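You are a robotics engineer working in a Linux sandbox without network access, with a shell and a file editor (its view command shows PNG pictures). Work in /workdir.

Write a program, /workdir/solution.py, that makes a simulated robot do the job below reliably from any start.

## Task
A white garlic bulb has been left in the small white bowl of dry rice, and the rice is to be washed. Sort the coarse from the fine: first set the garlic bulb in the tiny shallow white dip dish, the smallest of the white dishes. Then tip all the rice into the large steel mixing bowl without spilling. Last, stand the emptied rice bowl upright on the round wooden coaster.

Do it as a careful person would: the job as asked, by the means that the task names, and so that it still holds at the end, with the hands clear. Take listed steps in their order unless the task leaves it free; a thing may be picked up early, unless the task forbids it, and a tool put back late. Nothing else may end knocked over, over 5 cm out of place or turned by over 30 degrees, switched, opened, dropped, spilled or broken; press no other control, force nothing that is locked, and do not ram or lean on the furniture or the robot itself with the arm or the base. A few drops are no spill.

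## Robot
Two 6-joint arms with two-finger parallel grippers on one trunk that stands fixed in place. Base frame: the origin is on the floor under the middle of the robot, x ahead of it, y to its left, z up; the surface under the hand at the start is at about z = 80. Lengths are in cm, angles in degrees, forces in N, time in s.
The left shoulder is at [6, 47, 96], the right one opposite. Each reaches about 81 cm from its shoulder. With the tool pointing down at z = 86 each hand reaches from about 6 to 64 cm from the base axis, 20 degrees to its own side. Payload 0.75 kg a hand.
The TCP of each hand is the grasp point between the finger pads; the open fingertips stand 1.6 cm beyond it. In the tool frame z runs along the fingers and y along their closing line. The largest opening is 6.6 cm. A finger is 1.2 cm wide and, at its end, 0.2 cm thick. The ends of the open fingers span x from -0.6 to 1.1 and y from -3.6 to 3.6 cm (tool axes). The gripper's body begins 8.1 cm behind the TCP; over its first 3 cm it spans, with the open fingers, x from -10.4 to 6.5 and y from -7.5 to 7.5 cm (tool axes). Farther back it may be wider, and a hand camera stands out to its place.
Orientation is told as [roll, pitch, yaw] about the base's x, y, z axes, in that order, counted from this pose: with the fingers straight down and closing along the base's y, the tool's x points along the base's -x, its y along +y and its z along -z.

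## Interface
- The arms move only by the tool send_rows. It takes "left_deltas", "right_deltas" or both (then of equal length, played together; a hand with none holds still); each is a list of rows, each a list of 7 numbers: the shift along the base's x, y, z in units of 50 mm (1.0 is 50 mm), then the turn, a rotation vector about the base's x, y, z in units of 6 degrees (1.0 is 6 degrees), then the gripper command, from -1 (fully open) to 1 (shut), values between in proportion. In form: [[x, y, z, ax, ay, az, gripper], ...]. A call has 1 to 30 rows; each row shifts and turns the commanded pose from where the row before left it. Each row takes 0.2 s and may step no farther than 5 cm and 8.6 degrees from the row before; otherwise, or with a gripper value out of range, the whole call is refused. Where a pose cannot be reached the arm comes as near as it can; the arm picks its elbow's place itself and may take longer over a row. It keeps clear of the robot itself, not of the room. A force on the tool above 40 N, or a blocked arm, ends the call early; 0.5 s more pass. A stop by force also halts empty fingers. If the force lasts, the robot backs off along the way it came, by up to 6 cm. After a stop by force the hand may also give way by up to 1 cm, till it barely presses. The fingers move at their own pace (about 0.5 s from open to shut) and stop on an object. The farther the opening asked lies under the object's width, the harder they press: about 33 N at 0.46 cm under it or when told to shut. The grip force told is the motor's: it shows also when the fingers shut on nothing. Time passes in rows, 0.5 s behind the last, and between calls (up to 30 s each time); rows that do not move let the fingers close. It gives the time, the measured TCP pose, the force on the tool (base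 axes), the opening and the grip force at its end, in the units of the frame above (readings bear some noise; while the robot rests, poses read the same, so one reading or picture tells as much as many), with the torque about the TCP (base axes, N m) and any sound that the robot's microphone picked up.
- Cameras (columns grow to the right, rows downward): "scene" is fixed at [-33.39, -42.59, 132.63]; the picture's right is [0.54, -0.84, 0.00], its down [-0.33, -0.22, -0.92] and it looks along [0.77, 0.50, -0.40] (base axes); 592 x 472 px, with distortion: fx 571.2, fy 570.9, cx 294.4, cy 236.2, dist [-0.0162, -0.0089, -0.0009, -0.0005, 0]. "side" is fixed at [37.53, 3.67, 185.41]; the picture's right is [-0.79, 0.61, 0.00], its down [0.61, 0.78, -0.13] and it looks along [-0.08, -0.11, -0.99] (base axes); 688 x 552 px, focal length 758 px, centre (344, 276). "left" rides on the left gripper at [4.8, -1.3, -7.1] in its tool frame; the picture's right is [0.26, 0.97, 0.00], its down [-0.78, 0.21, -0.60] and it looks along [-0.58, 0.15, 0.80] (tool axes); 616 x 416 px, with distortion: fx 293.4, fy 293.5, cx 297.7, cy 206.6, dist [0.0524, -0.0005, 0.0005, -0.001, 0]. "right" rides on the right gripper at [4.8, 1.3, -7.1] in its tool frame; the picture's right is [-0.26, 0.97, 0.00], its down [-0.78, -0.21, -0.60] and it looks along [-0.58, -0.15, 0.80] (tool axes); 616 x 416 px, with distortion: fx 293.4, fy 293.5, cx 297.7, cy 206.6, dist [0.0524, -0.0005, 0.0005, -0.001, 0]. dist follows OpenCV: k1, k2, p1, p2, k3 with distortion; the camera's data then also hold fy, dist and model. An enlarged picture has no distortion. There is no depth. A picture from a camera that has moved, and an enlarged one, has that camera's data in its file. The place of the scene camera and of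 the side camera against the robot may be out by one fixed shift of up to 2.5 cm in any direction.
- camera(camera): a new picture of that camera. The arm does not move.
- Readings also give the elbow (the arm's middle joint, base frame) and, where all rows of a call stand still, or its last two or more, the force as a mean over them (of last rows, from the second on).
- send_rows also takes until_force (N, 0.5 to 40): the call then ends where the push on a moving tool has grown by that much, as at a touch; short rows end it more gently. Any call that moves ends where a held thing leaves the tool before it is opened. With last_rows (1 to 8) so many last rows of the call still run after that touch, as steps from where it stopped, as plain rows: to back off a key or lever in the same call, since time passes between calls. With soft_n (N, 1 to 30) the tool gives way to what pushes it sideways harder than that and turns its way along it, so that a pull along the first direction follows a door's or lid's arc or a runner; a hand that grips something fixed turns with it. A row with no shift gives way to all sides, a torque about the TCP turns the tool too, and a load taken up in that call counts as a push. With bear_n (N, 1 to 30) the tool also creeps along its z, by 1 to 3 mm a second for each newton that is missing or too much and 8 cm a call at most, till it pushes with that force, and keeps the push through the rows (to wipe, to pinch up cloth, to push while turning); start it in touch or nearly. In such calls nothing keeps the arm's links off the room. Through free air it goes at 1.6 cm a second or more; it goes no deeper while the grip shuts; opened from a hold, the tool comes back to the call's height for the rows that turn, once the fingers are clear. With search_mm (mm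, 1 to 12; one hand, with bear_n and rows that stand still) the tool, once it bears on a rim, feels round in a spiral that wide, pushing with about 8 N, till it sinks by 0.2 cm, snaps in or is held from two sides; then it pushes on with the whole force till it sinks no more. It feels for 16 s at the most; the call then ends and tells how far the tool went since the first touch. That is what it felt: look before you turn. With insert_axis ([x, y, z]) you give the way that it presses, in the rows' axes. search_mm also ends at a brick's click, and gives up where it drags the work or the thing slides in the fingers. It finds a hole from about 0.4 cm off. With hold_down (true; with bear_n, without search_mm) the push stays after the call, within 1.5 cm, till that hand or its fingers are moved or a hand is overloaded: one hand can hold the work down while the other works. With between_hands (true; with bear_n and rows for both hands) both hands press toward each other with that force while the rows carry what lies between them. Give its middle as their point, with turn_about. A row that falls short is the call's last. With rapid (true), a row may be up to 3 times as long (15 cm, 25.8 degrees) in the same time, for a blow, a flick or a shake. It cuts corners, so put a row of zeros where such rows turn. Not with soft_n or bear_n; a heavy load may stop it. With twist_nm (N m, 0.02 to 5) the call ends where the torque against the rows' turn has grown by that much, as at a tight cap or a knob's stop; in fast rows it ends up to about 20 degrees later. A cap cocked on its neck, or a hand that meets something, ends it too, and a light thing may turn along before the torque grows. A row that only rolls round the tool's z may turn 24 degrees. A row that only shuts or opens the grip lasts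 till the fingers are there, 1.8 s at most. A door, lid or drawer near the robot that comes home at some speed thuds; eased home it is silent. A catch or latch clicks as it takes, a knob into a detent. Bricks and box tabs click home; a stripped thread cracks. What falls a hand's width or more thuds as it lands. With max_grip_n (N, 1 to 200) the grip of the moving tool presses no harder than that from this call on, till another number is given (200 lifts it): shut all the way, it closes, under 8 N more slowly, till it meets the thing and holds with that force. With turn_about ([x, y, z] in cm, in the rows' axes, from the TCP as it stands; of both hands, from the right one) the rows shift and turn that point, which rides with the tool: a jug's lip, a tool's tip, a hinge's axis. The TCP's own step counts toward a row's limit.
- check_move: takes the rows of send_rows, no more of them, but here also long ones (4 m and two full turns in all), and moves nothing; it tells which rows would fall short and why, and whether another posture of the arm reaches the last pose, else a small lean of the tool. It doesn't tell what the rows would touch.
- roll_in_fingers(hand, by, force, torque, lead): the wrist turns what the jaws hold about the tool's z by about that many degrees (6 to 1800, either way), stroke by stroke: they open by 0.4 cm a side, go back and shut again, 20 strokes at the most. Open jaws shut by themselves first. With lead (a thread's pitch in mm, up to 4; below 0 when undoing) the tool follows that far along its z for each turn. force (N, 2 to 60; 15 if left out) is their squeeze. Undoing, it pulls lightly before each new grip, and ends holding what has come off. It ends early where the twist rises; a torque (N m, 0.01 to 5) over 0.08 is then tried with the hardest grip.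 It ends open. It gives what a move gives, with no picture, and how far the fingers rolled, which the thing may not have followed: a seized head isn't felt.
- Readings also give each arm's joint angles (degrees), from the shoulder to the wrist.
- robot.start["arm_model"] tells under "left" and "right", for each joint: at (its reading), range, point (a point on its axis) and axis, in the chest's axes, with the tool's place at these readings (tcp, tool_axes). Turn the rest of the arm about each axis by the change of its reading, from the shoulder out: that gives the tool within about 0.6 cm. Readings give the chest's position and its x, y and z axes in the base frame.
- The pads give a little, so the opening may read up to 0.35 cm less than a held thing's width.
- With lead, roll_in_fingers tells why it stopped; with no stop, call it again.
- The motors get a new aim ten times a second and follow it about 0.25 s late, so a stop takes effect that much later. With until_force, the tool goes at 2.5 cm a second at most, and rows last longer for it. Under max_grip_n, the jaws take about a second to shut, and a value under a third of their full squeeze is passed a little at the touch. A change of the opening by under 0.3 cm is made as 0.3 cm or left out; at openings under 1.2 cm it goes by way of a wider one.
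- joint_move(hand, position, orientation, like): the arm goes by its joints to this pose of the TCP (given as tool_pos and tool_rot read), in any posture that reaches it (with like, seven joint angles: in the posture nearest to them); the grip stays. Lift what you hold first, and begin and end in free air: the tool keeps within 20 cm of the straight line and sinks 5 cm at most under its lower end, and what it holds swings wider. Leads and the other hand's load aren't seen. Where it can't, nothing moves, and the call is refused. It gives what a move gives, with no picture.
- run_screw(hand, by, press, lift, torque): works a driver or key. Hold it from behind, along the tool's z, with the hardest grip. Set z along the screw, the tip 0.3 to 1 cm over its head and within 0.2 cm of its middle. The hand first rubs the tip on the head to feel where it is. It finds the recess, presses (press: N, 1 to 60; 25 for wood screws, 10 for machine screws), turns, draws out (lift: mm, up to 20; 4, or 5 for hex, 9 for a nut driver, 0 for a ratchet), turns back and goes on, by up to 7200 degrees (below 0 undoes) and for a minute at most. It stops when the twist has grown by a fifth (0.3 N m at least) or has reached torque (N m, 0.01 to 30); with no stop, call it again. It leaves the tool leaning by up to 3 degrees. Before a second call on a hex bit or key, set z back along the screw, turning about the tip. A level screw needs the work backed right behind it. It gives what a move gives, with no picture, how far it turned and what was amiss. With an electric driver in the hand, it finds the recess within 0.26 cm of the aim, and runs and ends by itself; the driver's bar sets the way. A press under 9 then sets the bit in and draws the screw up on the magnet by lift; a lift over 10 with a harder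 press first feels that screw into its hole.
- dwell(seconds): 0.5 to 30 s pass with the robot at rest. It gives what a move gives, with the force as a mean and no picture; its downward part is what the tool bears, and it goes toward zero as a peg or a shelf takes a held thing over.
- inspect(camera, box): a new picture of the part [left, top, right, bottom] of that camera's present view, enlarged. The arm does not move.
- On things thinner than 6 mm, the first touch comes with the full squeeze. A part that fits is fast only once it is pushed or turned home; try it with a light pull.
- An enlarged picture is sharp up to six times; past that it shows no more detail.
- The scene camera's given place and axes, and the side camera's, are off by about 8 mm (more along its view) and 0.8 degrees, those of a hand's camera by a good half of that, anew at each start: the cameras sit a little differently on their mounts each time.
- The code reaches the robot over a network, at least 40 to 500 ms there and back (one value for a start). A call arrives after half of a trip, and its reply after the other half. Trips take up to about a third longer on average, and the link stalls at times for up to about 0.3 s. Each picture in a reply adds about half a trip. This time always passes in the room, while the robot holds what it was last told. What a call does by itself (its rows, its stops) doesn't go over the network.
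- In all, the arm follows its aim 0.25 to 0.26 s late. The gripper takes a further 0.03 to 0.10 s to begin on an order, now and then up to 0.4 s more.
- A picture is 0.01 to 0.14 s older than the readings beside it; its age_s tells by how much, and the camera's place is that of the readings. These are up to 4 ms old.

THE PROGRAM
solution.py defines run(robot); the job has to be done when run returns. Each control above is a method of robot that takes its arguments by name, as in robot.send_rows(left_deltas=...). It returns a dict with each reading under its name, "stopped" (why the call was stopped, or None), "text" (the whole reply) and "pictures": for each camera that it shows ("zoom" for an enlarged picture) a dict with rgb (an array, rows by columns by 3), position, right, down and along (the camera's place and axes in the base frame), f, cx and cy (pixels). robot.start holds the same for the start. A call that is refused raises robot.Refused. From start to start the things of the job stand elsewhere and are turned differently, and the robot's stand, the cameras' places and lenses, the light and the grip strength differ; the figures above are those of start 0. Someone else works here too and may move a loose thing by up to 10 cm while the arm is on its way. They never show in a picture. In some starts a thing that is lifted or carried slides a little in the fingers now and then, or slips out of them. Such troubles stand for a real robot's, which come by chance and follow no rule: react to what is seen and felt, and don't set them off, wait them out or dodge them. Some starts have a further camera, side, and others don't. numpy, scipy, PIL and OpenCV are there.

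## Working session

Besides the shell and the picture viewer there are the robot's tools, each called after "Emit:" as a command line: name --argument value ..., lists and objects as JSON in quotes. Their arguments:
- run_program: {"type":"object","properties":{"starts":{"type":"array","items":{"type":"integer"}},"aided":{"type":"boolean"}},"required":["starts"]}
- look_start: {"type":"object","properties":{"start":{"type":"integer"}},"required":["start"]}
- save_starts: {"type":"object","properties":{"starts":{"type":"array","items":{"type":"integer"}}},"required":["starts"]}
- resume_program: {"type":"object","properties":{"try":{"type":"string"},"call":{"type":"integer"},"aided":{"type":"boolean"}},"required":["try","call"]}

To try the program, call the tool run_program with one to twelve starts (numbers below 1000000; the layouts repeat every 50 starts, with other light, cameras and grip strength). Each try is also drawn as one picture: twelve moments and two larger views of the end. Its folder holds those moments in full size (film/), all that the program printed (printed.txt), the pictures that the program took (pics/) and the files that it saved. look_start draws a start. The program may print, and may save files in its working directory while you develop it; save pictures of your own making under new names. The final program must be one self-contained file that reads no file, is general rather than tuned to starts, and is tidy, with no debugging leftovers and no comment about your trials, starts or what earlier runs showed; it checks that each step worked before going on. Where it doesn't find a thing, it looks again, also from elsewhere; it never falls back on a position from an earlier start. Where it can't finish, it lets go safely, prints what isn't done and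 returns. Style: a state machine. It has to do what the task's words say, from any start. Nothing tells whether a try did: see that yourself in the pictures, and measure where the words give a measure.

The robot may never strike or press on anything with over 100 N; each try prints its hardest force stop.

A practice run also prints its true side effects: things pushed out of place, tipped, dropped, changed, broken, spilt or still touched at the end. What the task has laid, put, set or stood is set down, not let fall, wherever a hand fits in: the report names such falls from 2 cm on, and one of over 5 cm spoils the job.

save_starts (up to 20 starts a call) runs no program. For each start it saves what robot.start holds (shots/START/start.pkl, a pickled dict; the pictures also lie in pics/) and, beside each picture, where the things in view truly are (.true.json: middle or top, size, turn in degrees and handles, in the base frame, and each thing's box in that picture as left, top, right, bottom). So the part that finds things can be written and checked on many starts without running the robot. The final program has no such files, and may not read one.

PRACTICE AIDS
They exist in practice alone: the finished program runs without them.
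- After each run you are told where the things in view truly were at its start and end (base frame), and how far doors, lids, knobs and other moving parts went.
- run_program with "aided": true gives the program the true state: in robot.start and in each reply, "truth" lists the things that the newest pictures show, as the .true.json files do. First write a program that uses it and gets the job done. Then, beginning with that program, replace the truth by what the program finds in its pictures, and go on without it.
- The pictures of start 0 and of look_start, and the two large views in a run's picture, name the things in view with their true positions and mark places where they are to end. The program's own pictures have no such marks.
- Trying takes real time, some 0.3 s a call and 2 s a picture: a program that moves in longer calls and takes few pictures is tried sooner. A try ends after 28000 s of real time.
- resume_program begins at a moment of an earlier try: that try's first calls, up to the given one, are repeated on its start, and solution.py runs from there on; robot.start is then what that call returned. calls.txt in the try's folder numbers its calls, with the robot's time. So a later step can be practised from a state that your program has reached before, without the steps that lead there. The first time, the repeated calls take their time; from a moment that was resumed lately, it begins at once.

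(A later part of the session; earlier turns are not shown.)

View /tmp/m.png

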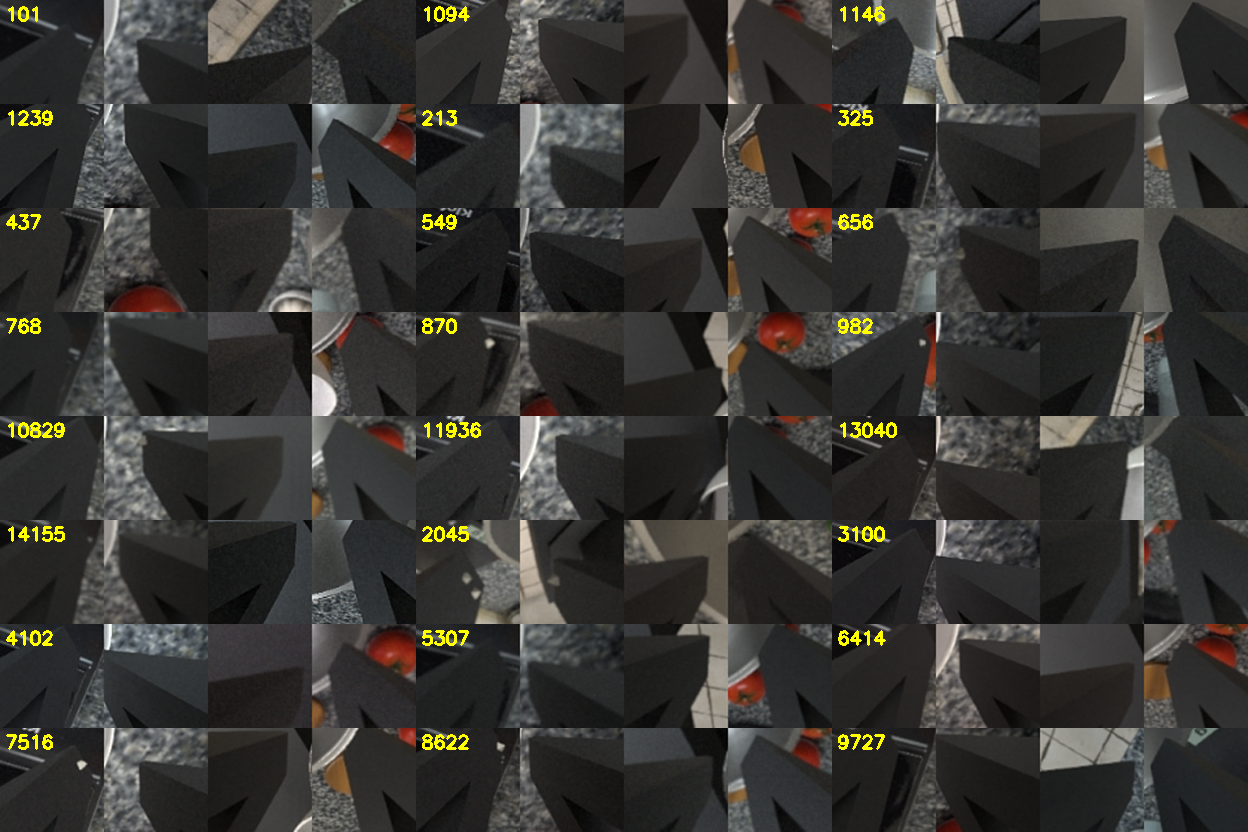

